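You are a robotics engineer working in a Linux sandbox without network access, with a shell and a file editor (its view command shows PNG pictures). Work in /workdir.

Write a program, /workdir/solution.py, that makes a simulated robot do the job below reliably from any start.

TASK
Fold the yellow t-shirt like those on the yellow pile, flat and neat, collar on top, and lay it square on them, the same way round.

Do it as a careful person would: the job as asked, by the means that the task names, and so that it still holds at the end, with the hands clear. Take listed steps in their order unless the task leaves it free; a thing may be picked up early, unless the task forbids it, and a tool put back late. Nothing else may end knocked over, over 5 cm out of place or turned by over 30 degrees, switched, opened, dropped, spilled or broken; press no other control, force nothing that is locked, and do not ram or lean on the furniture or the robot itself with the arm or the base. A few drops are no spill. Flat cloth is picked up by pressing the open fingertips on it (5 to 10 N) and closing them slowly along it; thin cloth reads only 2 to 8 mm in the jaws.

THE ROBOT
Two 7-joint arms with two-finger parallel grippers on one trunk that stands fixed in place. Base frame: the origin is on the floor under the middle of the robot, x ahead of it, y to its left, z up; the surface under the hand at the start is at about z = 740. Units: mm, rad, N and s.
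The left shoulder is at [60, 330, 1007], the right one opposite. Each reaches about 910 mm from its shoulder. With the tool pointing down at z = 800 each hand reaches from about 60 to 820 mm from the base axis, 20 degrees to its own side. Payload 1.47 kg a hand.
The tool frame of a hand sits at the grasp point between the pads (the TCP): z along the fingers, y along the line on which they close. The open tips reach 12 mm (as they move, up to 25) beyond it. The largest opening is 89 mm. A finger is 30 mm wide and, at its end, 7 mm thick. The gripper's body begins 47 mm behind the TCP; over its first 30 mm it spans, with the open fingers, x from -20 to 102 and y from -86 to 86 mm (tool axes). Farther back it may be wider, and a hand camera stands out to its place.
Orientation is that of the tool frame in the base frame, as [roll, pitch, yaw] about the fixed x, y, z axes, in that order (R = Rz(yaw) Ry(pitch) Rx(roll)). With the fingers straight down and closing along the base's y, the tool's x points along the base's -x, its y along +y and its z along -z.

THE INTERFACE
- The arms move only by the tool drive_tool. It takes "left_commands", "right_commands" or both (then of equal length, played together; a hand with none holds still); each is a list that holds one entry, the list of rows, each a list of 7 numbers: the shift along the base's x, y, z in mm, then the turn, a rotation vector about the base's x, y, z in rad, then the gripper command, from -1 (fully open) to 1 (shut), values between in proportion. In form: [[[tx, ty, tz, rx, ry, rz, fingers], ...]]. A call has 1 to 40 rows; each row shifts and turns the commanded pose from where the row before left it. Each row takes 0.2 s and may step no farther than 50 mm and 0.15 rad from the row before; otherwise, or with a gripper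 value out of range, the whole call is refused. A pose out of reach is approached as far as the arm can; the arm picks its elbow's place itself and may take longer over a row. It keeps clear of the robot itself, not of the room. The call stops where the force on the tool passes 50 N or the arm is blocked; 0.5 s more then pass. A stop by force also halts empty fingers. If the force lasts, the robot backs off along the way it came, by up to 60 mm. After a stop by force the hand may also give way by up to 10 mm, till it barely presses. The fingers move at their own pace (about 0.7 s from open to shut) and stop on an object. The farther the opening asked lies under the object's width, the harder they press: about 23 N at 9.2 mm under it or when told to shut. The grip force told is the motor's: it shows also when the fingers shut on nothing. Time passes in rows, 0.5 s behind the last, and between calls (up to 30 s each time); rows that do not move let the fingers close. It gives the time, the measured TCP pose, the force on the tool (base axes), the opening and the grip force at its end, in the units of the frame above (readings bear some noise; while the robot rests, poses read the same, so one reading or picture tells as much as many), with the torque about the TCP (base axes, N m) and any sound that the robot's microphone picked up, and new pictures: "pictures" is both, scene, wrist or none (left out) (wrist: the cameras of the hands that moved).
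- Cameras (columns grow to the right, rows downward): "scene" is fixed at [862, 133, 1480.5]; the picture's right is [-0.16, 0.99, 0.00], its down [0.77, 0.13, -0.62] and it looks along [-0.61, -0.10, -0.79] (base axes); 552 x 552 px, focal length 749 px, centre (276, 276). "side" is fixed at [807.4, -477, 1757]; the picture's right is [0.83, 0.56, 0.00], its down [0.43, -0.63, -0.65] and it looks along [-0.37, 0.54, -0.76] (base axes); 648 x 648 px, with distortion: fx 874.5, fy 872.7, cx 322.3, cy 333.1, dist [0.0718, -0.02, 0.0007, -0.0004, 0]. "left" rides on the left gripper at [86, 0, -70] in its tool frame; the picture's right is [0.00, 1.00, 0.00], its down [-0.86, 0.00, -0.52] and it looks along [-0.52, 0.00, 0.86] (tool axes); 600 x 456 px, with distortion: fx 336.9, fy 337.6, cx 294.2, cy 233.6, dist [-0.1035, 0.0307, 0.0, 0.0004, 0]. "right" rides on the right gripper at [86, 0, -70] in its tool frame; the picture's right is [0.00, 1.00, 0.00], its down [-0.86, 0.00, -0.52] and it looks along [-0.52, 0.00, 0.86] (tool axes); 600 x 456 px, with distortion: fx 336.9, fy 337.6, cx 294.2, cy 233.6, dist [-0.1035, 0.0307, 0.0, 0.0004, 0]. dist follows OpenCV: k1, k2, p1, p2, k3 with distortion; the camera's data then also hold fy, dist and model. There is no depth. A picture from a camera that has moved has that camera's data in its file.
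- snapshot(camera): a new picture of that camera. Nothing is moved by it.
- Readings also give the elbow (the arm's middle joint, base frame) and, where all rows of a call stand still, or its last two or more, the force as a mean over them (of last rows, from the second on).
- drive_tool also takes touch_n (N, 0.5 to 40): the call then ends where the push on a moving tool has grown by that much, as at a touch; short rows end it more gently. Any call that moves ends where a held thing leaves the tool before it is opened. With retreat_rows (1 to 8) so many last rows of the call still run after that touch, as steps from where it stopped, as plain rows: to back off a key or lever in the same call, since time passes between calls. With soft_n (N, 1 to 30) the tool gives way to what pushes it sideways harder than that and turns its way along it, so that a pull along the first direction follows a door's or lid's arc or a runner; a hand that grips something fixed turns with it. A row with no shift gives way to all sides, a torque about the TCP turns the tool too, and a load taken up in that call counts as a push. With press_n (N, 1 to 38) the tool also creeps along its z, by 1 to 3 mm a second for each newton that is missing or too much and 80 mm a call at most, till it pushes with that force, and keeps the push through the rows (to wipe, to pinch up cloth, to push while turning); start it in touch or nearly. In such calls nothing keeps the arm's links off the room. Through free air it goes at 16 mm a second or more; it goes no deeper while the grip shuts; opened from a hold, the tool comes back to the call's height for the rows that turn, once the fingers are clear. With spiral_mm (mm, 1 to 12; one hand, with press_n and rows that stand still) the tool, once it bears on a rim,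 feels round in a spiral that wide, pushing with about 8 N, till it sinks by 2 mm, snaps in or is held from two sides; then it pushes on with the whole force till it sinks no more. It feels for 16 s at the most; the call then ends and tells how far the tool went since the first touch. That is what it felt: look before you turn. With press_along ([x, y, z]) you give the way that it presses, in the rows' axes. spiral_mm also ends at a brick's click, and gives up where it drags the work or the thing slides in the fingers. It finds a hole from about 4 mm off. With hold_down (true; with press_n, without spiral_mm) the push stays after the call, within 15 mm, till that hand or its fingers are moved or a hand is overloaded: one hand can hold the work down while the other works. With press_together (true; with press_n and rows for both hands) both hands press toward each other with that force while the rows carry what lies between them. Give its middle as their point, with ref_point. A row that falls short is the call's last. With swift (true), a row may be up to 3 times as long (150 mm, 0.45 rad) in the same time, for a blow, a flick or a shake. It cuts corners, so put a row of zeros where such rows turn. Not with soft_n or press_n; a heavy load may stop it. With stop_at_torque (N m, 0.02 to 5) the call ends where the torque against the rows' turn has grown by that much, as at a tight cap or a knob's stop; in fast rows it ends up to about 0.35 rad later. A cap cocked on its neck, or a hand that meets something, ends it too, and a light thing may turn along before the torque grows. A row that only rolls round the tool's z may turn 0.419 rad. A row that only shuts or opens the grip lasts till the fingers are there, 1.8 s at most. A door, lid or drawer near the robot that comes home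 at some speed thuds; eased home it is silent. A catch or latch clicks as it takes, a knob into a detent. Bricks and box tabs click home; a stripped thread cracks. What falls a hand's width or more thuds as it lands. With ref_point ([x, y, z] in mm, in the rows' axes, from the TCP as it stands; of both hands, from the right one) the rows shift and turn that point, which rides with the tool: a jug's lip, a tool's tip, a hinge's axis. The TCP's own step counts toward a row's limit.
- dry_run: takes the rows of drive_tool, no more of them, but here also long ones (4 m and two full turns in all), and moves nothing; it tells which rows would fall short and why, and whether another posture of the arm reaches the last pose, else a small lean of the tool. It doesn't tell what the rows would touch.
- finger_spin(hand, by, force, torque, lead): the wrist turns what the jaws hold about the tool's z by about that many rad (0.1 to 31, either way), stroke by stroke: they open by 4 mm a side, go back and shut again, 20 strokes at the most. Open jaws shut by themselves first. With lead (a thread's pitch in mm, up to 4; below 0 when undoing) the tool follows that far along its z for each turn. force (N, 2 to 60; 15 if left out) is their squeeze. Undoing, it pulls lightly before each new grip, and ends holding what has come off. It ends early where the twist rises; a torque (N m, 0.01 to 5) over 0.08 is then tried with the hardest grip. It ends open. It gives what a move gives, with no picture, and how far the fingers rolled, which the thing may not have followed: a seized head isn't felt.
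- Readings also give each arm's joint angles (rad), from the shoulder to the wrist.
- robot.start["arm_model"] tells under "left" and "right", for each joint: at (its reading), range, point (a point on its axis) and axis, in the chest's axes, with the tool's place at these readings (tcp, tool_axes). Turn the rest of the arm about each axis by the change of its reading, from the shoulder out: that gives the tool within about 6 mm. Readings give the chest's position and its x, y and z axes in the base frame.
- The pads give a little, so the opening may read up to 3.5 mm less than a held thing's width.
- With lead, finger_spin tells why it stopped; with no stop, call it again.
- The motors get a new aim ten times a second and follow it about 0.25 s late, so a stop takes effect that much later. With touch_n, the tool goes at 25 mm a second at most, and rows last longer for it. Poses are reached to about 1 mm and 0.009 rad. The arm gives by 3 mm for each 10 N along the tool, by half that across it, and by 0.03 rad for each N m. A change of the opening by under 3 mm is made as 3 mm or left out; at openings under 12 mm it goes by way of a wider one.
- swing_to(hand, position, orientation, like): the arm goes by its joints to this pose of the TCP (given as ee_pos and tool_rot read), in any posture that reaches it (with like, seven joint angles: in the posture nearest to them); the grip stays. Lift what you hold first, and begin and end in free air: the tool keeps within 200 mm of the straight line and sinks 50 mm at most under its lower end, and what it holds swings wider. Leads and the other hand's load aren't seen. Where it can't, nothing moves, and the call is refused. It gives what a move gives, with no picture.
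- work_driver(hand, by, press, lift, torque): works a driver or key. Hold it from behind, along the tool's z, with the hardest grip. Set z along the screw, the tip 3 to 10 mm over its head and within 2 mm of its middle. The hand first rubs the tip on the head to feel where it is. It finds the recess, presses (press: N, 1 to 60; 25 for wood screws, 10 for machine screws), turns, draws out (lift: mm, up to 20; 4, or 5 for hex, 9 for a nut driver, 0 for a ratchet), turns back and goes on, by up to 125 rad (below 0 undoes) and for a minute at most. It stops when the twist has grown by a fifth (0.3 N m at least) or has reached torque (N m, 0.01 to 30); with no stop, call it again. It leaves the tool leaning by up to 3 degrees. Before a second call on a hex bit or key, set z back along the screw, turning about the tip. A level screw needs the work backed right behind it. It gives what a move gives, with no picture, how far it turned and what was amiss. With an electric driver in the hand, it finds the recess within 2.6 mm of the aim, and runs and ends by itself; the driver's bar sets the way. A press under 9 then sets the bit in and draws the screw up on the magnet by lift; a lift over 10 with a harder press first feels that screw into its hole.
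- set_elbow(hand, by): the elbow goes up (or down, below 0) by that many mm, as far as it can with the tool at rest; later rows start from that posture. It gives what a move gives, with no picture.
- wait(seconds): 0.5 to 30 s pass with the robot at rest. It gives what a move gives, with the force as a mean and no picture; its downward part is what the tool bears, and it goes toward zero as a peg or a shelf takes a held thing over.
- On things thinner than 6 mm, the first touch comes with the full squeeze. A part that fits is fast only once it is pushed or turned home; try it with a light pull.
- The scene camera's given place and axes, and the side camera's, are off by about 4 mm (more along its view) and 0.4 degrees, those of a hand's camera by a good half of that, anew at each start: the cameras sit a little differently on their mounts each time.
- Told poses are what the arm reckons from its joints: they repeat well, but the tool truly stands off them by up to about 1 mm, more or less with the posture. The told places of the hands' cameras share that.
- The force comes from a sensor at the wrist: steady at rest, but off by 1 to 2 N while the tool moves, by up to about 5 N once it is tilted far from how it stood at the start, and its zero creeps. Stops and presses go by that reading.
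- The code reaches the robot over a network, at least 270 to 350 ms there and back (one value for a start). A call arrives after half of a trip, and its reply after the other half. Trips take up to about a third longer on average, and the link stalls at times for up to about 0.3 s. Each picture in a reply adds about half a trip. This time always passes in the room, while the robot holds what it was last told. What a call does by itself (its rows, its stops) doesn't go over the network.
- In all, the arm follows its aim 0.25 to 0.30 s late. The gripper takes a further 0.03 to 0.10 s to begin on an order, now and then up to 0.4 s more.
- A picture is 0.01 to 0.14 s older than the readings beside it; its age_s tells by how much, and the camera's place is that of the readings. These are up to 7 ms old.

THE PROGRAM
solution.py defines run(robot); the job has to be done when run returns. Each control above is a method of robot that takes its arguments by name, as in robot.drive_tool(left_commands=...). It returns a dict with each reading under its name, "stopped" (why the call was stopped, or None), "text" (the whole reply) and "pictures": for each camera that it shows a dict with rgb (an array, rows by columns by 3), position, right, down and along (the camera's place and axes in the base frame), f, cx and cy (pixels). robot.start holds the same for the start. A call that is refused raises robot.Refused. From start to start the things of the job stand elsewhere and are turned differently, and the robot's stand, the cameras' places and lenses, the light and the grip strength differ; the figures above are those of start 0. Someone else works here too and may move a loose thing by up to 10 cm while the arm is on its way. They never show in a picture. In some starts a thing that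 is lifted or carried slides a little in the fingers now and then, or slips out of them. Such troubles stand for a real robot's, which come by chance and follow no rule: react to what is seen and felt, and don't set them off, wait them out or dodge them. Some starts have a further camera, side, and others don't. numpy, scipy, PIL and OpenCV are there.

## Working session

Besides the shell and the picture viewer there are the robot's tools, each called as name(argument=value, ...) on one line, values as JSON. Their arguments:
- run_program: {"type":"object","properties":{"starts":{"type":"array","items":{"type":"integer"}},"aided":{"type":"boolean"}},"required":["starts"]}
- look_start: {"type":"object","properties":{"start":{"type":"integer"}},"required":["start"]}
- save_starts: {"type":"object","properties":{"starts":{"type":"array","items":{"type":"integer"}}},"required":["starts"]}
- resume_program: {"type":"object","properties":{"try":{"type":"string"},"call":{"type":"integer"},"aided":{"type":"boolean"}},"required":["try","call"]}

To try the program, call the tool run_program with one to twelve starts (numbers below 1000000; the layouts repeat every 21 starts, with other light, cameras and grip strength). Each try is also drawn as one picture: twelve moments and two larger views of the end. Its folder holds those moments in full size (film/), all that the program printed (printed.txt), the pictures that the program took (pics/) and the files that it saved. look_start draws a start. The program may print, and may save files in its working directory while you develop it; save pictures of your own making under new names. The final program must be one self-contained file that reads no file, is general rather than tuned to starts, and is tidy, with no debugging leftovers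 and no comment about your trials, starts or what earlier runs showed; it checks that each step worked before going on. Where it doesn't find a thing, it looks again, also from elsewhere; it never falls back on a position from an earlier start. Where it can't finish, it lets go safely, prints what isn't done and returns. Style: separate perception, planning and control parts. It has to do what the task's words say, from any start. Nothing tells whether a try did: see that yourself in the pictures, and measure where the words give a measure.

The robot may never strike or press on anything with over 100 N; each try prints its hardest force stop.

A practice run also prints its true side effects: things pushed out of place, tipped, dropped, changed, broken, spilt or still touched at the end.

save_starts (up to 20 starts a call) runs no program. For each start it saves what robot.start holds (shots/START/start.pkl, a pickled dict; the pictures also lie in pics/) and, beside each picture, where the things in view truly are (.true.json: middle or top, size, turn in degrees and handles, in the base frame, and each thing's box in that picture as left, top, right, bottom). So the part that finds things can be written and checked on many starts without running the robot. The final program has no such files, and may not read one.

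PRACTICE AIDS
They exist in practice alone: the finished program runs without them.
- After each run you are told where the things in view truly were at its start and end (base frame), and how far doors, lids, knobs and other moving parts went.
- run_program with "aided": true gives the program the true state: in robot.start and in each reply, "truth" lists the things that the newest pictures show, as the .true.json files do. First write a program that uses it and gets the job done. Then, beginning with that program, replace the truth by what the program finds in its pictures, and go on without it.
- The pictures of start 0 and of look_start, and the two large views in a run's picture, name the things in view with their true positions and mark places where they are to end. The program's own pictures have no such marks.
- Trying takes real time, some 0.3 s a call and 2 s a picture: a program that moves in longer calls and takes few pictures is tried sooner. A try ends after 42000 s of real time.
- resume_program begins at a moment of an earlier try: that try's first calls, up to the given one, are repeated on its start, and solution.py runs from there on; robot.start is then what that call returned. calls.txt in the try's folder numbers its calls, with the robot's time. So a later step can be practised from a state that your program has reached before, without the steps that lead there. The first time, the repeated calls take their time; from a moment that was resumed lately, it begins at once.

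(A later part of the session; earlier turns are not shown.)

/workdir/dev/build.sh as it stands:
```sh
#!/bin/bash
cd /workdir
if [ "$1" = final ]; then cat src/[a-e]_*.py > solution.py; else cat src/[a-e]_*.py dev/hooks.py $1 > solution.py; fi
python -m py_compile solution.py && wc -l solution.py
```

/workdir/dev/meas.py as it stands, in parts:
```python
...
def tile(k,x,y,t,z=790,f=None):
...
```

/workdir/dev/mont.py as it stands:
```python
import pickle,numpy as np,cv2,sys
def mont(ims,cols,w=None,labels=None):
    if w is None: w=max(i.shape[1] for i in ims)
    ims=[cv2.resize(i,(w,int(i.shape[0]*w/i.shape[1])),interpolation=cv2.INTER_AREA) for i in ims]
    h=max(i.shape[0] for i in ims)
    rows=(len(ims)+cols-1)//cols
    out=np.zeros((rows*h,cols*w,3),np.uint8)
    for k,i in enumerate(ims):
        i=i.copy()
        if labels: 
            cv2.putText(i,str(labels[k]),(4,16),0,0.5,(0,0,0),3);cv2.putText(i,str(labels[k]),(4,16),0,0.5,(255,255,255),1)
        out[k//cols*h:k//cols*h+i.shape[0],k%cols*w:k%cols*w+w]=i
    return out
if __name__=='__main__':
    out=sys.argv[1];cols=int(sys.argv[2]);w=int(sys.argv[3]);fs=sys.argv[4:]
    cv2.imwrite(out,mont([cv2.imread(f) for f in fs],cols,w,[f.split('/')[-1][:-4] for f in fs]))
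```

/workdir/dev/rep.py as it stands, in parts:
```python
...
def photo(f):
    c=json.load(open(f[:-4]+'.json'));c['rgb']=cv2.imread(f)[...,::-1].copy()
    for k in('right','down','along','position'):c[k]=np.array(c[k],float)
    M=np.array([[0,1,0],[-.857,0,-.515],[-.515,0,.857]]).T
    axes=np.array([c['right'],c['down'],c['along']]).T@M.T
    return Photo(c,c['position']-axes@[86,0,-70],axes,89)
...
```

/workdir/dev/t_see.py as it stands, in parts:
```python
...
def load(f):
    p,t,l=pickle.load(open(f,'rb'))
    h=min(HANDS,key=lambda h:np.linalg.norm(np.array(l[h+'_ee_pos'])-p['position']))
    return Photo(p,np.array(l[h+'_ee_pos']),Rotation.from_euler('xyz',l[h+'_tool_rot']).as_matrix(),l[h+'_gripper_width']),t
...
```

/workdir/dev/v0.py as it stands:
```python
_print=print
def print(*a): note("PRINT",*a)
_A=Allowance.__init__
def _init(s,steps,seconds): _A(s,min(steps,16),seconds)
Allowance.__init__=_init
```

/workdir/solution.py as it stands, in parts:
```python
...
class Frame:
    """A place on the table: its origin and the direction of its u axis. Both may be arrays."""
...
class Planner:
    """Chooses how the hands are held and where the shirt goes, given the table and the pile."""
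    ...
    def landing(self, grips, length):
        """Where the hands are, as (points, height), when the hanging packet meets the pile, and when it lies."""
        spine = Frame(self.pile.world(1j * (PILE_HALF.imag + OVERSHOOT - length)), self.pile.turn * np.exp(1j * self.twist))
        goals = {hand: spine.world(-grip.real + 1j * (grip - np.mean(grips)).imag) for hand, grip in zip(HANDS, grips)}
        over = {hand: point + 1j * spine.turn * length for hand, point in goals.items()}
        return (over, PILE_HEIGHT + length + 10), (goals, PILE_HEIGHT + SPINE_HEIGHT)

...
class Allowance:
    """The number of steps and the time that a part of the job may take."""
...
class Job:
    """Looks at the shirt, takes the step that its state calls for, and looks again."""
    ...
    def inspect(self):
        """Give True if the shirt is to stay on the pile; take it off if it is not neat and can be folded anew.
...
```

View /workdir/view/a.png

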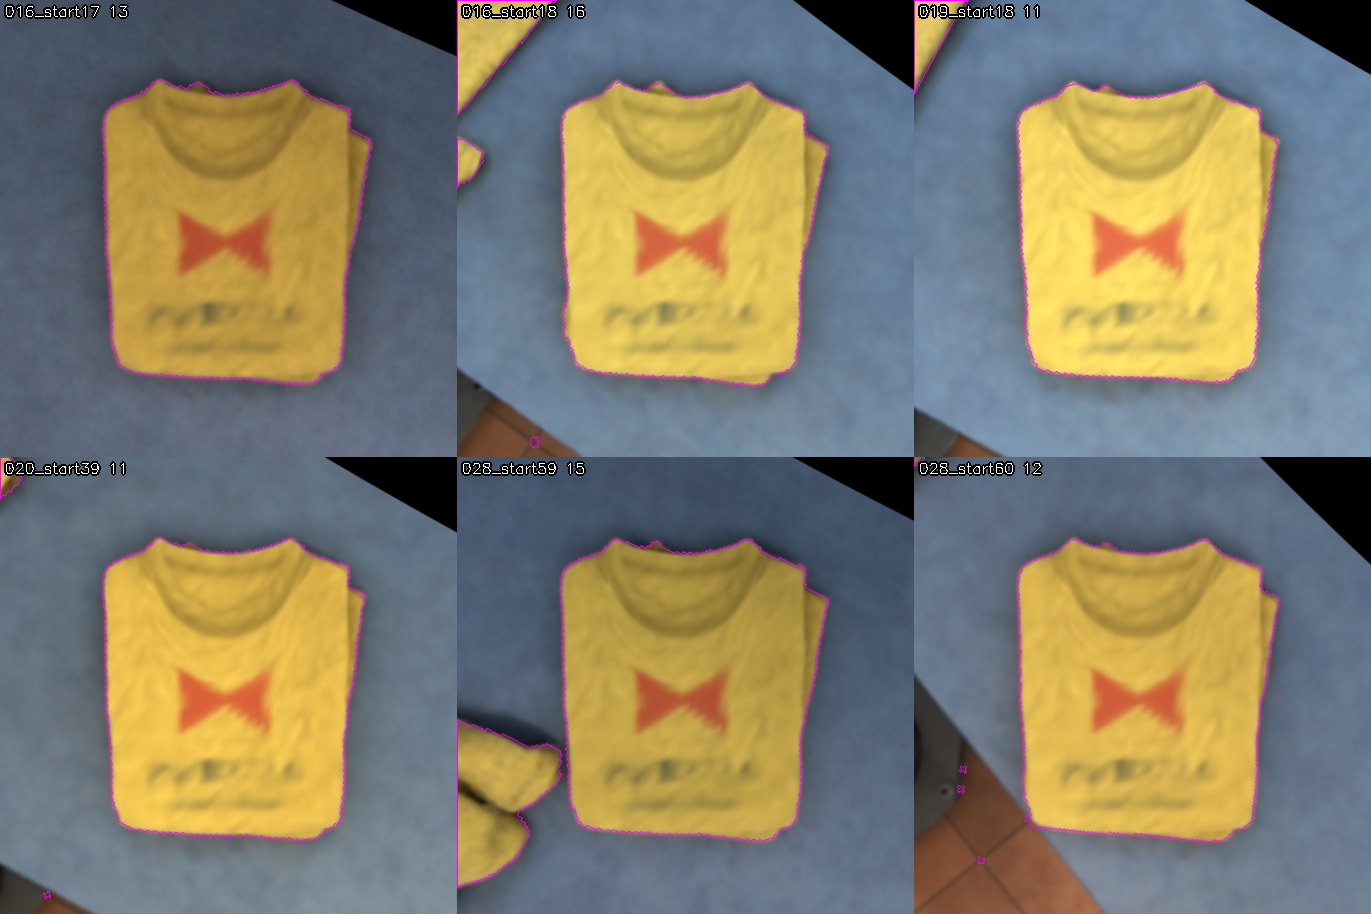

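```bash
cd /workdir && grep -n "packet" dev/mock_script.py; bash dev/build.sh dev/v0.py && timeout 500 python dev/mock.py 2 7 && grep -h PRINT /tmp/mock/2/log.txt /tmp/mock/7/log.txt; bash dev/build.sh final && python - <<'E'
import sys,pickle,importlib.util,types
sys.path.insert(0,'dev')
from rep import *
import solution as N, solution_v8 as O
# with no twist the landing is unchanged
g=np.array([55-196j,-58-199j]);F=(600-200j,np.exp(-1.1j))
a=N.Planner(None,N.Frame(*F)).landing(g,208);b=O.Planner(None,O.Frame(*F)).landing(g,208)
print(max(abs(x[0][h]-y[0][h]) for x,y in zip(a,b) for h in N.HANDS))
# the inspection on the recorded placements, early and late in the allowance
for r in pickle.load(open('/tmp/rep.pkl','rb')):
    res=[]
    for taken in (11,45,66):
        j=N.Job.__new__(N.Job);j.table=r['table'];j.plan=N.Planner(j.table,r['pile']);j.top=None;j.delivered=True
        j.allowance=N.Allowance(72,35500);j.allowance.taken=taken
        j.photo_of=lambda *a:photo(r['f']);j.fetch=lambda *a:None
        N.print=(lambda s:res.append(s)) if taken==11 else (lambda s:None)
        res.append((j.inspect(),bool(j.neat),round(float(np.degrees(j.plan.twist)),1)))
    print(r['f'][14:16],*res)
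E
python -m pyflakes solution.py 2>&1 | head; awk 'length>125' solution.py
```

```text
36:    if r: M.packet=M.pile;M.poly=None
44:        if M.packet is not None: M.packet=M.pile
1863 solution.py
2 cpu 7 t 229 0 setbacks
7 cpu 6 t 227 0 setbacks
      PRINT Spreading the shirt by two corners.
    PRINT Spreading the shirt by its hem.
    PRINT Spreading the shirt by its shoulders.
    PRINT Folding a side in.
    PRINT Folding a side in.
    PRINT Folding the shirt in half.
    PRINT Laying the shirt on the pile.
    PRINT Its print is off by 0 mm across, -12 mm along and 0 degrees. It hangs over by -2 mm, is larger by -5 and sticks out by 0.
PRINT Done: the shirt lies folded on the pile.
      PRINT Spreading the shirt by two corners.
    PRINT Spreading the shirt by its hem.
    PRINT Spreading the shirt by its shoulders.
    PRINT Folding a side in.
    PRINT Folding a side in.
    PRINT Folding the shirt in half.
    PRINT Laying the shirt on the pile.
    PRINT Its print is off by -0 mm across, -12 mm along and 1 degrees. It hangs over by -4 mm, is larger by -8 and sticks out by 0.
PRINT Done: the shirt lies folded on the pile.
1800 solution.py
1.1718571004216928e-13
23 Its print is off by -8 mm across, -1 mm along and 8 degrees. It hangs over by 16 mm, is larger by 16 and sticks out by 5. (True, True, 0.0) (True, True, 0.0) (True, True, 0.0)
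28 Its print is off by -0 mm across, 2 mm along and 3 degrees. It hangs over by 9 mm, is larger by 15 and sticks out by 10. (True, True, 0.0) (True, True, 0.0) (True, True, 0.0)
45 Its print is off by -22 mm across, -5 mm along and 9 degrees. It hangs over by 1 mm, is larger by 0 and sticks out by 6. (False, False, -2.6) (False, False, -2.6) (True, False, 0.0)
45 Its print is off by -11 mm across, 3 mm along and 5 degrees. It hangs over by 14 mm, is larger by 7 and sticks out by 6. (True, True, 0.0) (True, True, 0.0) (True, True, 0.0)
59 Its print is off by 19 mm across, -5 mm along and 4 degrees. It hangs over by 13 mm, is larger by 6 and sticks out by 7. (False, False, -1.1) (True, True, 0.0) (True, True, 0.0)
60 Its print is off by -13 mm across, -3 mm along and 11 degrees. It hangs over by 13 mm, is larger by 12 and sticks out by 11. (False, False, -3.3) (False, False, -3.3) (True, False, 0.0)
60 Its print is off by -17 mm across, -18 mm along and 13 degrees. It hangs over by 18 mm, is larger by 8 and sticks out by 12. (False, False, -4.0) (False, False, -4.0) (True, False, 0.0)
60 Its print is off by -5 mm across, -4 mm along and 5 degrees. It hangs over by 16 mm, is larger by 17 and sticks out by 16. (False, False, -1.5) (False, False, -1.5) (True, False, 0.0)
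75 Its print is off by 12 mm across, 12 mm along and -7 degrees. It hangs over by 10 mm, is larger by 12 and sticks out by 4. (True, True, 0.0) (True, True, 0.0) (True, True, 0.0)
29 Its print is off by 11 mm across, 0 mm along and -2 degrees. It hangs over by 8 mm, is larger by 11 and sticks out by 2. (True, True, 0.0) (True, True, 0.0) (True, True, 0.0)
32 Its print is off by 22 mm across, 2 mm along and -8 degrees. It hangs over by 11 mm, is larger by 20 and sticks out by 4. (False, False, 2.5) (False, False, 2.5) (True, False, 0.0)
32 Its print is off by 10 mm across, 1 mm along and -5 degrees. It hangs over by 7 mm, is larger by 7 and sticks out by 4. (True, True, 0.0) (True, True, 0.0) (True, True, 0.0)
42 Its print is off by 3 mm across, 0 mm along and 6 degrees. It hangs over by 9 mm, is larger by 10 and sticks out by 15. (False, False, -1.7) (False, False, -1.7) (True, False, 0.0)
47 Its print is off by -16 mm across, -4 mm along and 11 degrees. It hangs over by 20 mm, is larger by 22 and sticks out by 11. (False, False, -3.4) (False, False, -3.4) (True, False, 0.0)
47 Its print is off by -12 mm across, -11 mm along and 17 degrees. It hangs over by 22 mm, is larger by 24 and sticks out by 8. (False, False, -5.0) (False, False, -5.0) (True, False, 0.0)
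47 Its print is off by -5 mm across, -10 mm along and 8 degrees. It hangs over by 13 mm, is larger by 22 and sticks out by 4. (True, True, 0.0) (True, True, 0.0) (True, True, 0.0)
55 Its print is off by 3 mm across, -13 mm along and 4 degrees. It hangs over by 10 mm, is larger by 5 and sticks out by 5. (True, True, 0.0) (True, True, 0.0) (True, True, 0.0)
57 Its print is off by 15 mm across, 9 mm along and -3 degrees. It hangs over by 9 mm, is larger by 18 and sticks out by 17. (False, False, 1.0) (False, False, 1.0) (True, False, 0.0)
python3.13: No module named pyflakes
```

run_program(starts=[43,46,48,51,52,56,58,61,62,66,78,80])

```text
start 43: the program ran to its end; ended at 1791 s after 689 calls; force stops 0; side effects: none; picture: runs/030_start43/film.png
truly, at the start (base frame, mm): yellow school t-shirt middle [412.0, -12.0, 766.0], its own corners (two of the hem, then the upper outer ends) [[429.0, -20.0, 741.0], [400.0, 40.0, 741.0], [382.0, 78.0, 745.0], [471.0, -91.0, 741.0]], the middle of its top edge [422.0, 103.0, 741.0], 24% lying open; folded yellow t-shirt middle [474.0, -332.0, 771.0], turned -69.0 degrees; folded yellow t-shirt middle [476.0, -339.0, 750.0], turned -71.0 degrees
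truly, at the end (base frame, mm): yellow school t-shirt middle [471.0, -336.0, 795.0], its own corners (two of the hem, then the upper outer ends) [[531.0, -280.0, 789.0], [546.0, -343.0, 787.0], [550.0, -366.0, 790.0], [501.0, -269.0, 799.0]], the middle of its top edge [586.0, -294.0, 776.0], 29% lying open; folded yellow t-shirt middle [474.0, -332.0, 771.0], turned -69.0 degrees; folded yellow t-shirt middle [476.0, -339.0, 750.0], turned -71.0 degrees
Spreading the shirt by two corners.
Spreading the shirt by two corners.
Setback: the cloth slipped out of the fingers
Spreading the shirt by two corners.
Taking the shirt to a free spot.
Spreading the shirt by two corners.
Spreading the shirt by two corners.
Spreading the shirt by two corners.
Spreading the shirt by its shoulders.
Spreading the shirt by its hem.
Spreading the shirt by its shoulders.
Spreading the shirt by its hem.
Setback: a pinch took no cloth
Spreading the shirt by its hem.
Spreading the shirt by its shoulders.
Spreading the shirt by its hem.
Spreading the shirt by its shoulders.
Spreading the shirt by its hem.
Spreading the shirt by its shoulders.
Spreading the shirt by its hem.
Spreading the shirt by its shoulders.
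Spreading the shirt by its hem.
Spreading the shirt by its shoulders.
Spreading the shirt by its hem.
Spreading the shirt by its shoulders.
Folding a side in.
Folding a side in.
Folding the shirt in half.
Taking the shirt to a free spot.
Spreading the shirt by two corners.
Spreading the shirt by two corners.
Spreading the shirt by two corners.
Spreading the shirt by its hem.
Spreading the shirt by its shoulders.
Spreading the shirt by its hem.
Folding a side in.
Folding a side in.
Folding the shirt in half.
Laying the shirt on the pile.
Its print is off by 11 mm across, 10 mm along and -4 degrees. It hangs over by 14 mm, is larger by 14 and sticks out by 3.
Done: the shirt lies folded on the pile.

start 46: the program ran to its end; ended at 1720 s after 657 calls; force stops 0; side effects: none; picture: runs/030_start46/film.png
truly, at the start (base frame, mm): yellow school t-shirt middle [685.0, 267.0, 766.0], its own corners (two of the hem, then the upper outer ends) [[699.0, 254.0, 741.0], [691.0, 321.0, 741.0], [685.0, 362.0, 745.0], [716.0, 174.0, 741.0]], the middle of its top edge [731.0, 373.0, 741.0], 24% lying open; folded yellow t-shirt middle [666.0, -83.0, 771.0], turned -121.0 degrees; folded yellow t-shirt middle [658.0, -85.0, 750.0], turned -124.0 degrees
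truly, at the end (base frame, mm): yellow school t-shirt middle [670.0, -83.0, 798.0], its own corners (two of the hem, then the upper outer ends) [[748.0, -111.0, 783.0], [713.0, -151.0, 789.0], [672.0, -159.0, 802.0], [726.0, -64.0, 807.0]], the middle of its top edge [769.0, -138.0, 773.0], 27% lying open; folded yellow t-shirt middle [665.0, -80.0, 771.0], turned -120.0 degrees; folded yellow t-shirt middle [666.0, -80.0, 750.0], turned -120.0 degrees
Sliding the pile.
Spreading the shirt by two corners.
Spreading the shirt by two corners.
Spreading the shirt by its shoulders.
Setback: a move was stopped: stopped in row 6 (left hand): the held thing left the tool; the commanded pose is now the measured one
Spreading the shirt by two corners.
Spreading the shirt by two corners.
Spreading the shirt by its shoulders.
Folding a side in.
Folding a side in.
Taking the shirt to a free spot.
Spreading the shirt by two corners.
Spreading the shirt by two corners.
Spreading the shirt by two corners.
Taking the shirt to a free spot.
Spreading the shirt by two corners.
Spreading the shirt by two corners.
Spreading the shirt by its shoulders.
Spreading the shirt by its hem.
Spreading the shirt by its shoulders.
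Folding a side in.
Folding a side in.
Taking the shirt to a free spot.
Spreading the shirt by two corners.
Spreading the shirt by two corners.
Spreading the shirt by two corners.
Spreading the shirt by its hem.
Spreading the shirt by its shoulders.
Spreading the shirt by its hem.
Spreading the shirt by its shoulders.
Folding a side in.
Folding a side in.
Folding the shirt in half.
Laying the shirt on the pile.
Its print is off by 3 mm across, 16 mm along and -1 degrees. It hangs over by 8 mm, is larger by -2 and sticks out by 2.
Sliding the pile.
Done: the shirt lies folded on the pile.

start 48: the program ran to its end; ended at 826 s after 316 calls; force stops 0; side effects: none; picture: runs/030_start48/film.png
truly, at the start (base frame, mm): yellow school t-shirt middle [506.0, 222.0, 766.0], its own corners (two of the hem, then the upper outer ends) [[525.0, 222.0, 741.0], [472.0, 263.0, 741.0], [438.0, 288.0, 745.0], [595.0, 179.0, 741.0]], the middle of its top edge [462.0, 328.0, 741.0], 24% lying open; folded yellow t-shirt middle [587.0, -122.0, 771.0], turned -121.0 degrees; folded yellow t-shirt middle [579.0, -124.0, 750.0], turned -124.0 degrees
truly, at the end (base frame, mm): yellow school t-shirt middle [581.0, -115.0, 796.0], its own corners (two of the hem, then the upper outer ends) [[714.0, -117.0, 793.0], [657.0, -182.0, 795.0], [587.0, -211.0, 797.0], [625.0, -79.0, 805.0]], the middle of its top edge [673.0, -168.0, 787.0], 26% lying open; folded yellow t-shirt middle [585.0, -112.0, 771.0], turned -117.0 degrees; folded yellow t-shirt middle [584.0, -110.0, 750.0], turned -117.0 degrees
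Sliding the pile.
Spreading the shirt by two corners.
Spreading the shirt by its hem.
Spreading the shirt by its shoulders.
Spreading the shirt by its hem.
Spreading the shirt by its shoulders.
Folding a side in.
Taking the shirt to a free spot.
Spreading the shirt by two corners.
Spreading the shirt by two corners.
Spreading the shirt by its shoulders.
Spreading the shirt by its hem.
Folding a side in.
Folding a side in.
Folding the shirt in half.
Laying the shirt on the pile.
Its print is off by 15 mm across, -10 mm along and 0 degrees. It hangs over by 11 mm, is larger by 4 and sticks out by 1.
Sliding the pile.
Done: the shirt lies folded on the pile.

start 51: the program ran to its end; ended at 400 s after 158 calls; force stops 0; side effects: none; picture: runs/030_start51/film.png
truly, at the start (base frame, mm): yellow school t-shirt middle [514.0, 199.0, 766.0], its own corners (two of the hem, then the upper outer ends) [[533.0, 195.0, 741.0], [491.0, 247.0, 741.0], [465.0, 280.0, 745.0], [590.0, 135.0, 741.0]], the middle of its top edge [498.0, 313.0, 741.0], 24% lying open; folded yellow t-shirt middle [553.0, -150.0, 771.0], turned -75.0 degrees; folded yellow t-shirt middle [555.0, -153.0, 750.0], turned -77.0 degrees
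truly, at the end (base frame, mm): yellow school t-shirt middle [539.0, -153.0, 799.0], its own corners (two of the hem, then the upper outer ends) [[600.0, -113.0, 788.0], [629.0, -192.0, 786.0], [572.0, -131.0, 803.0], [559.0, -78.0, 797.0]], the middle of its top edge [657.0, -118.0, 783.0], 28% lying open; folded yellow t-shirt middle [549.0, -147.0, 771.0], turned -72.0 degrees; folded yellow t-shirt middle [552.0, -147.0, 750.0], turned -72.0 degrees
Sliding the pile.
Spreading the shirt by two corners.
Spreading the shirt by its hem.
Spreading the shirt by its shoulders.
Folding a side in.
Folding a side in.
Folding the shirt in half.
Laying the shirt on the pile.
Its print is off by -3 mm across, -2 mm along and 3 degrees. It hangs over by 10 mm, is larger by 8 and sticks out by 8.
Sliding the pile.
Done: the shirt lies folded on the pile.

start 52: the program ran to its end; ended at 476 s after 199 calls; force stops 0; side effects: none; picture: runs/030_start52/film.png
truly, at the start (base frame, mm): yellow school t-shirt middle [499.0, 291.0, 766.0], its own corners (two of the hem, then the upper outer ends) [[514.0, 279.0, 741.0], [497.0, 344.0, 741.0], [485.0, 385.0, 745.0], [543.0, 202.0, 741.0]], the middle of its top edge [529.0, 401.0, 741.0], 24% lying open; folded yellow t-shirt middle [518.0, -25.0, 771.0], turned -88.0 degrees; folded yellow t-shirt middle [518.0, -33.0, 750.0], turned -91.0 degrees
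truly, at the end (base frame, mm): yellow school t-shirt middle [500.0, -4.0, 798.0], its own corners (two of the hem, then the upper outer ends) [[594.0, 90.0, 779.0], [574.0, -9.0, 788.0], [511.0, -55.0, 806.0], [541.0, 71.0, 807.0]], the middle of its top edge [615.0, -15.0, 783.0], 26% lying open; folded yellow t-shirt middle [508.0, -13.0, 771.0], turned -87.0 degrees; folded yellow t-shirt middle [513.0, -11.0, 750.0], turned -87.0 degrees
Sliding the pile.
Spreading the shirt by two corners.
Spreading the shirt by its hem.
Spreading the shirt by its shoulders.
Spreading the shirt by its hem.
Folding a side in.
Setback: a pinch took no cloth
Folding a side in.
Folding a side in.
Folding the shirt in half.
Laying the shirt on the pile.
Its print is off by 15 mm across, 3 mm along and -4 degrees. It hangs over by 9 mm, is larger by 3 and sticks out by 5.
Sliding the pile.
Done: the shirt lies folded on the pile.

start 56: the program ran to its end; ended at 605 s after 251 calls; force stops 0; side effects: none; picture: runs/030_start56/film.png
truly, at the start (base frame, mm): yellow school t-shirt middle [454.0, 303.0, 766.0], its own corners (two of the hem, then the upper outer ends) [[473.0, 299.0, 741.0], [431.0, 351.0, 741.0], [405.0, 384.0, 745.0], [530.0, 239.0, 741.0]], the middle of its top edge [438.0, 417.0, 741.0], 24% lying open; folded yellow t-shirt middle [582.0, -54.0, 771.0], turned -115.0 degrees; folded yellow t-shirt middle [576.0, -56.0, 750.0], turned -117.0 degrees
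truly, at the end (base frame, mm): yellow school t-shirt middle [567.0, -40.0, 796.0], its own corners (two of the hem, then the upper outer ends) [[650.0, -45.0, 786.0], [608.0, -97.0, 790.0], [583.0, -144.0, 785.0], [627.0, 7.0, 793.0]], the middle of its top edge [680.0, -94.0, 783.0], 29% lying open; folded yellow t-shirt middle [580.0, -42.0, 771.0], turned -113.0 degrees; folded yellow t-shirt middle [580.0, -42.0, 750.0], turned -113.0 degrees
Sliding the pile.
Taking the shirt to a free spot.
Spreading the shirt by two corners.
Spreading the shirt by its shoulders.
Setback: the left hand fell short of its goal
Spreading the shirt by two corners.
Spreading the shirt by two corners.
Spreading the shirt by two corners.
Spreading the shirt by its shoulders.
Folding a side in.
Folding a side in.
Folding the shirt in half.
Laying the shirt on the pile.
Its print is off by 4 mm across, 2 mm along and -1 degrees. It hangs over by 9 mm, is larger by 15 and sticks out by 5.
Sliding the pile.
Done: the shirt lies folded on the pile.

start 58: the program ran to its end; ended at 640 s after 250 calls; force stops 0; side effects: none; picture: runs/030_start58/film.png
truly, at the start (base frame, mm): yellow school t-shirt middle [391.0, 120.0, 766.0], its own corners (two of the hem, then the upper outer ends) [[408.0, 110.0, 741.0], [384.0, 173.0, 741.0], [369.0, 212.0, 745.0], [444.0, 36.0, 741.0]], the middle of its top edge [410.0, 233.0, 741.0], 24% lying open; folded yellow t-shirt middle [521.0, -201.0, 771.0], turned -95.0 degrees; folded yellow t-shirt middle [519.0, -214.0, 750.0], turned -97.0 degrees
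truly, at the end (base frame, mm): yellow school t-shirt middle [509.0, -197.0, 799.0], its own corners (two of the hem, then the upper outer ends) [[587.0, -154.0, 785.0], [549.0, -209.0, 790.0], [550.0, -183.0, 802.0], [520.0, -224.0, 803.0]], the middle of its top edge [638.0, -223.0, 776.0], 27% lying open; folded yellow t-shirt middle [521.0, -201.0, 771.0], turned -95.0 degrees; folded yellow t-shirt middle [519.0, -214.0, 750.0], turned -97.0 degrees
Taking the shirt to a free spot.
Spreading the shirt by two corners.
Spreading the shirt by its hem.
Spreading the shirt by its shoulders.
Setback: a move was stopped: stopped in row 13 (right hand): the held thing left the tool; the commanded pose is now the measured one
Spreading the shirt by two corners.
Spreading the shirt by two corners.
Spreading the shirt by its shoulders.
Spreading the shirt by its hem.
Spreading the shirt by its shoulders.
Folding a side in.
Folding a side in.
Folding the shirt in half.
Laying the shirt on the pile.
Its print is off by 9 mm across, 4 mm along and -6 degrees. It hangs over by 8 mm, is larger by 15 and sticks out by 10.
Done: the shirt lies folded on the pile.

start 61: the program ran to its end; ended at 1149 s after 429 calls; force stops 0; side effects: none; picture: runs/030_start61/film.png
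truly, at the start (base frame, mm): yellow school t-shirt middle [660.0, 253.0, 766.0], its own corners (two of the hem, then the upper outer ends) [[674.0, 240.0, 741.0], [666.0, 306.0, 741.0], [660.0, 348.0, 745.0], [692.0, 160.0, 741.0]], the middle of its top edge [705.0, 359.0, 741.0], 24% lying open; folded yellow t-shirt middle [668.0, 37.0, 771.0], turned -114.0 degrees; folded yellow t-shirt middle [662.0, 35.0, 750.0], turned -116.0 degrees
truly, at the end (base frame, mm): yellow school t-shirt middle [670.0, 43.0, 798.0], its own corners (two of the hem, then the upper outer ends) [[786.0, 79.0, 783.0], [730.0, -11.0, 786.0], [680.0, -37.0, 805.0], [689.0, -15.0, 815.0]], the middle of its top edge [771.0, -3.0, 778.0], 29% lying open; folded yellow t-shirt middle [663.0, 48.0, 771.0], turned -112.0 degrees; folded yellow t-shirt middle [665.0, 45.0, 750.0], turned -111.0 degrees
Sliding the pile.
Spreading the shirt by two corners.
Setback: the cloth slipped out of the fingers
Spreading the shirt by two corners.
Spreading the shirt by two corners.
Taking the shirt to a free spot.
Spreading the shirt by two corners.
Spreading the shirt by two corners.
Spreading the shirt by its shoulders.
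Spreading the shirt by its hem.
Spreading the shirt by its shoulders.
Spreading the shirt by its hem.
Folding a side in.
Folding a side in.
Taking the shirt to a free spot.
Spreading the shirt by two corners.
Spreading the shirt by its shoulders.
Spreading the shirt by its hem.
Spreading the shirt by its shoulders.
Folding a side in.
Folding a side in.
Folding the shirt in half.
Laying the shirt on the pile.
Its print is off by 7 mm across, 15 mm along and -3 degrees. It hangs over by 13 mm, is larger by 17 and sticks out by 7.
Sliding the pile.
Done: the shirt lies folded on the pile.

start 62: the program ran to its end; ended at 1701 s after 736 calls; force stops 0; side effects: none; picture: runs/030_start62/film.png
truly, at the start (base frame, mm): yellow school t-shirt middle [570.0, 311.0, 766.0], its own corners (two of the hem, then the upper outer ends) [[586.0, 302.0, 741.0], [561.0, 364.0, 741.0], [545.0, 403.0, 745.0], [624.0, 228.0, 741.0]], the middle of its top edge [587.0, 425.0, 741.0], 24% lying open; folded yellow t-shirt middle [590.0, -62.0, 771.0], turned -109.0 degrees; folded yellow t-shirt middle [585.0, -68.0, 750.0], turned -111.0 degrees
truly, at the end (base frame, mm): yellow school t-shirt middle [581.0, -49.0, 796.0], its own corners (two of the hem, then the upper outer ends) [[688.0, -32.0, 788.0], [644.0, -116.0, 795.0], [601.0, -121.0, 790.0], [639.0, -1.0, 799.0]], the middle of its top edge [678.0, -86.0, 783.0], 27% lying open; folded yellow t-shirt middle [587.0, -54.0, 771.0], turned -106.0 degrees; folded yellow t-shirt middle [587.0, -58.0, 750.0], turned -106.0 degrees
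Sliding the pile.
Spreading the shirt by two corners.
Spreading the shirt by its hem.
Spreading the shirt by its shoulders.
Spreading the shirt by its hem.
Folding a side in.
Folding a side in.
Folding the shirt in half.
Taking the shirt to a free spot.
Spreading the shirt by two corners.
Spreading the shirt by two corners.
Spreading the shirt by its shoulders.
Spreading the shirt by its shoulders.
Spreading the shirt by its hem.
Folding a side in.
Taking the shirt to a free spot.
Spreading the shirt by two corners.
Spreading the shirt by its shoulders.
Spreading the shirt by its hem.
Spreading the shirt by its hem.
Folding a side in.
Folding a side in.
Taking the shirt to a free spot.
Spreading the shirt by two corners.
Spreading the shirt by its shoulders.
Spreading the shirt by its hem.
Spreading the shirt by its hem.
Folding a side in.
Folding a side in.
Folding the shirt in half.
Laying the shirt on the pile.
Its print is off by 9 mm across, -4 mm along and 3 degrees. It hangs over by 4 mm, is larger by 5 and sticks out by 6.
Sliding the pile.
Done: the shirt lies folded on the pile.

start 66: the program ran to its end; ended at 422 s after 171 calls; force stops 0; side effects: none; picture: runs/030_start66/film.png
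truly, at the start (base frame, mm): yellow school t-shirt middle [612.0, 36.0, 766.0], its own corners (two of the hem, then the upper outer ends) [[626.0, 23.0, 741.0], [617.0, 89.0, 741.0], [611.0, 131.0, 745.0], [644.0, -57.0, 741.0]], the middle of its top edge [657.0, 142.0, 741.0], 24% lying open
truly, at the end (base frame, mm): yellow school t-shirt middle [671.0, -247.0, 797.0], its own corners (two of the hem, then the upper outer ends) [[723.0, -162.0, 788.0], [790.0, -264.0, 785.0], [694.0, -218.0, 812.0], [669.0, -165.0, 812.0]], the middle of its top edge [769.0, -208.0, 782.0], 27% lying open; folded yellow t-shirt middle [668.0, -254.0, 771.0], turned -64.0 degrees; folded yellow t-shirt middle [670.0, -265.0, 750.0], turned -67.0 degrees
Spreading the shirt by two corners.
Spreading the shirt by two corners.
Spreading the shirt by its shoulders.
Spreading the shirt by its hem.
Folding a side in.
Folding a side in.
Folding the shirt in half.
Laying the shirt on the pile.
Its print is off by -2 mm across, 9 mm along and 0 degrees. It hangs over by 5 mm, is larger by 10 and sticks out by 2.
Done: the shirt lies folded on the pile.

start 78: the program ran to its end; ended at 417 s after 172 calls; force stops 0; side effects: none; picture: runs/030_start78/film.png
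truly, at the start (base frame, mm): yellow school t-shirt middle [413.0, 165.0, 766.0], its own corners (two of the hem, then the upper outer ends) [[429.0, 154.0, 741.0], [412.0, 219.0, 741.0], [401.0, 260.0, 745.0], [456.0, 76.0, 741.0]], the middle of its top edge [445.0, 276.0, 741.0], 24% lying open; folded yellow t-shirt middle [578.0, -73.0, 771.0], turned -56.0 degrees; folded yellow t-shirt middle [580.0, -84.0, 750.0], turned -58.0 degrees
truly, at the end (base frame, mm): yellow school t-shirt middle [551.0, -75.0, 797.0], its own corners (two of the hem, then the upper outer ends) [[587.0, -20.0, 790.0], [626.0, -58.0, 791.0], [547.0, -22.0, 796.0], [606.0, -27.0, 785.0]], the middle of its top edge [654.0, -2.0, 783.0], 29% lying open; folded yellow t-shirt middle [569.0, -74.0, 771.0], turned -53.0 degrees; folded yellow t-shirt middle [569.0, -78.0, 750.0], turned -53.0 degrees
Sliding the pile.
Taking the shirt to a free spot.
Spreading the shirt by two corners.
Spreading the shirt by two corners.
Spreading the shirt by its shoulders.
Folding a side in.
Folding a side in.
Folding the shirt in half.
Laying the shirt on the pile.
Its print is off by -2 mm across, 6 mm along and -1 degrees. It hangs over by 11 mm, is larger by 18 and sticks out by 3.
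Sliding the pile.
Done: the shirt lies folded on the pile.

start 80: the program ran to its end; ended at 1014 s after 449 calls; force stops 0; side effects: none; picture: runs/030_start80/film.png
truly, at the start (base frame, mm): yellow school t-shirt middle [389.0, -152.0, 766.0], its own corners (two of the hem, then the upper outer ends) [[406.0, -160.0, 741.0], [374.0, -101.0, 741.0], [354.0, -64.0, 745.0], [452.0, -228.0, 741.0]], the middle of its top edge [393.0, -38.0, 741.0], 24% lying open; folded yellow t-shirt middle [585.0, -488.0, 771.0], turned -118.0 degrees; folded yellow t-shirt middle [578.0, -490.0, 750.0], turned -121.0 degrees
truly, at the end (base frame, mm): yellow school t-shirt middle [561.0, -487.0, 796.0], its own corners (two of the hem, then the upper outer ends) [[635.0, -484.0, 788.0], [603.0, -533.0, 789.0], [565.0, -587.0, 785.0], [645.0, -459.0, 793.0]], the middle of its top edge [665.0, -557.0, 783.0], 30% lying open; folded yellow t-shirt middle [578.0, -491.0, 771.0], turned -120.0 degrees; folded yellow t-shirt middle [579.0, -489.0, 750.0], turned -121.0 degrees
Sliding the pile.
Spreading the shirt by two corners.
Spreading the shirt by its hem.
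Spreading the shirt by its shoulders.
Spreading the shirt by its hem.
Folding a side in.
Folding a side in.
Folding the shirt in half.
Laying the shirt on the pile.
Its print is off by 1 mm across, 4 mm along and 4 degrees. It hangs over by 19 mm, is larger by 28 and sticks out by 8.
Taking the shirt to a free spot.
Spreading the shirt by two corners.
Spreading the shirt by two corners.
Spreading the shirt by its shoulders.
Spreading the shirt by its hem.
Folding a side in.
Folding a side in.
Folding the shirt in half.
Laying the shirt on the pile.
Its print is off by 18 mm across, 0 mm along and -2 degrees. It hangs over by 9 mm, is larger by 12 and sticks out by 5.
Sliding the pile.
Done: the shirt lies folded on the pile.
```

```bash
cd /workdir && diff solution.py runs/030_start80/solution.py && echo same && python - <<'E'
import sys,cv2
sys.path.insert(0,'dev')
from meas import *
T={43:(474,-332,-69,586,-294),46:(665,-80,-120,769,-138),48:(585,-112,-117,673,-168),51:(549,-147,-72,657,-118),52:(508,-13,-87,615,-15),56:(580,-42,-113,680,-94),
58:(521,-201,-95,638,-223),61:(663,48,-112,771,-3),62:(587,-54,-106,678,-86),66:(668,-254,-64,769,-208),78:(569,-74,-53,654,-2),80:(578,-491,-120,665,-557)}
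C={43:[(531,-280),(546,-343),(550,-366),(501,-269)],46:[(748,-111),(713,-151),(672,-159),(726,-64)],48:[(714,-117),(657,-182),(587,-211),(625,-79)],51:[(600,-113),(629,-192),(572,-131),(559,-78)],52:[(594,90),(574,-9),(511,-55),(541,71)],56:[(650,-45),(608,-97),(583,-144),(627,7)],58:[(587,-154),(549,-209),(550,-183),(520,-224)],61:[(786,79),(730,-11),(680,-37),(689,-15)],62:[(688,-32),(644,-116),(601,-121),(639,-1)],66:[(723,-162),(790,-264),(694,-218),(669,-165)],78:[(587,-20),(626,-58),(547,-22),(606,-27)],80:[(635,-484),(603,-533),(565,-587),(645,-459)]}
ims=[]
for k,v in T.items():
    ims.append(tile(f'030_start{k}',*v[:3],z=795))
    loc=lambda p:np.round((complex(*p)-complex(*v[:2]))*np.exp(-1j*np.radians(v[2])))
    print('   true neck',loc(v[3:]),'corners',[complex(loc(c)) for c in C[k]])
L=list(T)
cv2.imwrite('view/a.png',mont(ims[:6],3,544,L[:6]));cv2.imwrite('view/b.png',mont(ims[6:],3,544,L[6:]))
E
grep -h Setback runs/030_*/printed.txt | cut -c1-60 | sort | uniq -c; grep -n "open(\|pickle\|truth\|trial\|debug" solution.py
```

```text
same
030_start43 x -92..104 y -116..129 size 196 x 244
   L [-81. -81. -81. -83. -84. -86. -89. -91. -91. -92. -91.] 
   R [ 91.  93.  93.  94.  97.  99. 101. 103. 104. 102.  99.]
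   true neck (5+118j) corners [(-28+72j), (36+63j), (59+59j), (-49+48j)]
030_start46 x -90..94 y -103..127 size 184 x 231
   L [-64. -83. -80. -81. -82. -83. -86. -88. -90. -89. -85.] 
   R [75. 86. 87. 89. 89. 90. 92. 94. 93. 92. 89.]
   true neck (-2+119j) corners [(-15+87j), (37+77j), (65+46j), (-44+45j)]
030_start48 x -89..103 y -101..123 size 192 x 224
   L [-60. -89. -87. -87. -86. -87. -87. -88. -89. -89. -87.] 
   R [ 59.  92.  91.  91.  95.  97.  98. 100. 102. 103.  97.]
   true neck (10+104j) corners [(-54+117j), (30+96j), (87+47j), (-48+21j)]
030_start51 x -88..106 y -122..120 size 194 x 242
   L [-74. -78. -79. -80. -83. -85. -87. -88. -87. -83. -78.] 
   R [ 92.  93.  94.  96.  98. 100. 103. 106. 105. 103.  94.]
   true neck (6+112j) corners [(-17+59j), (68+62j), (-8+27j), (-63+31j)]
030_start52 x -116..80 y -114..120 size 196 x 234
   L [ -90.  -94.  -96.  -96.  -97. -102. -108. -113. -114. -110.  -94.] 
   R [75. 77. 78. 78. 79. 79. 80. 80. 79. 79. 70.]
   true neck (8+107j) corners [(-98+91j), (-1+66j), (42+1j), (-82+37j)]
030_start56 x -93..97 y -127..119 size 190 x 245
   L [-86. -87. -83. -87. -87. -89. -91. -93. -93. -91. -86.] 
   R [84. 86. 87. 89. 90. 91. 95. 97. 96. 96. 91.]
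   true neck (9+112j) corners [(-25+66j), (40+47j), (93+43j), (-63+24j)]
030_start58 x -99..86 y -127..121 size 185 x 248
   L [-84. -85. -86. -87. -90. -94. -97. -97. -90. -86. -76.] 
   R [79. 81. 81. 81. 83. 84. 86. 85. 86. 83. 71.]
   true neck (12+118j) corners [(-53+62j), (6+29j), (-20+27j), (23+1j)]
030_start61 x -108..99 y -108..127 size 206 x 235
   L [ -77.  -86.  -86.  -90.  -95.  -99. -103. -108. -107.  -99.  -87.] 
   R [79. 83. 83. 83. 84. 87. 90. 92. 97. 99. 98.]
   true neck (7+119j) corners [(-75+102j), (30+84j), (72+48j), (49+48j)]
030_start62 x -101..94 y -114..104 size 195 x 219
   L [ -87.  -87.  -87.  -89.  -90.  -93.  -96.  -99. -100.  -91.  -56.] 
   R [83. 86. 87. 89. 89. 91. 92. 94. 92. 87. 80.]
   true neck (6+96j) corners [(-49+91j), (44+72j), (61+32j), (-65+35j)]
030_start66 x -103..99 y -107..122 size 202 x 229
   L [-86. -93. -92. -92. -93. -94. -96. -97. -98. -96. -90.] 
   R [75. 80. 81. 81. 84. 87. 91. 94. 96. 97. 99.]
   true neck (3+111j) corners [(-59+90j), (62+105j), (-21+39j), (-80+40j)]
030_start78 x -103..87 y -124..126 size 190 x 250
   L [ -90.  -90.  -93.  -94.  -97.  -98.  -99. -101. -103. -101.  -99.] 
   R [85. 83. 84. 84. 86. 86. 87. 87. 86. 86. 80.]
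   true neck (-6+111j) corners [(-32+47j), (22+55j), (-55+14j), (-15+58j)]
030_start80 x -87..107 y -127..118 size 194 x 245
   L [-81. -82. -85. -87. -87. -86. -85. -86. -86. -85. -75.] 
   R [ 97.  97.  99. 100. 102. 106. 106. 106. 106. 104.  87.]
   true neck (14+108j) corners [(-35+46j), (24+43j), (90+37j), (-61+42j)]
      1 Setback: a move was stopped: stopped in row 13 (right hand):
      1 Setback: a move was stopped: stopped in row 6 (left hand): t
      2 Setback: a pinch took no cloth
      2 Setback: the cloth slipped out of the fingers
      1 Setback: the left hand fell short of its goal
510:    def lies_open(self, frame, side):
533:        smooth = (creased < 3000 or self.face_up) and all(self.lies_open(frame, side) for side in (1, -1))
548:        if not all(side in folded or self.lies_open(frame, side) for side in (1, -1)):
```

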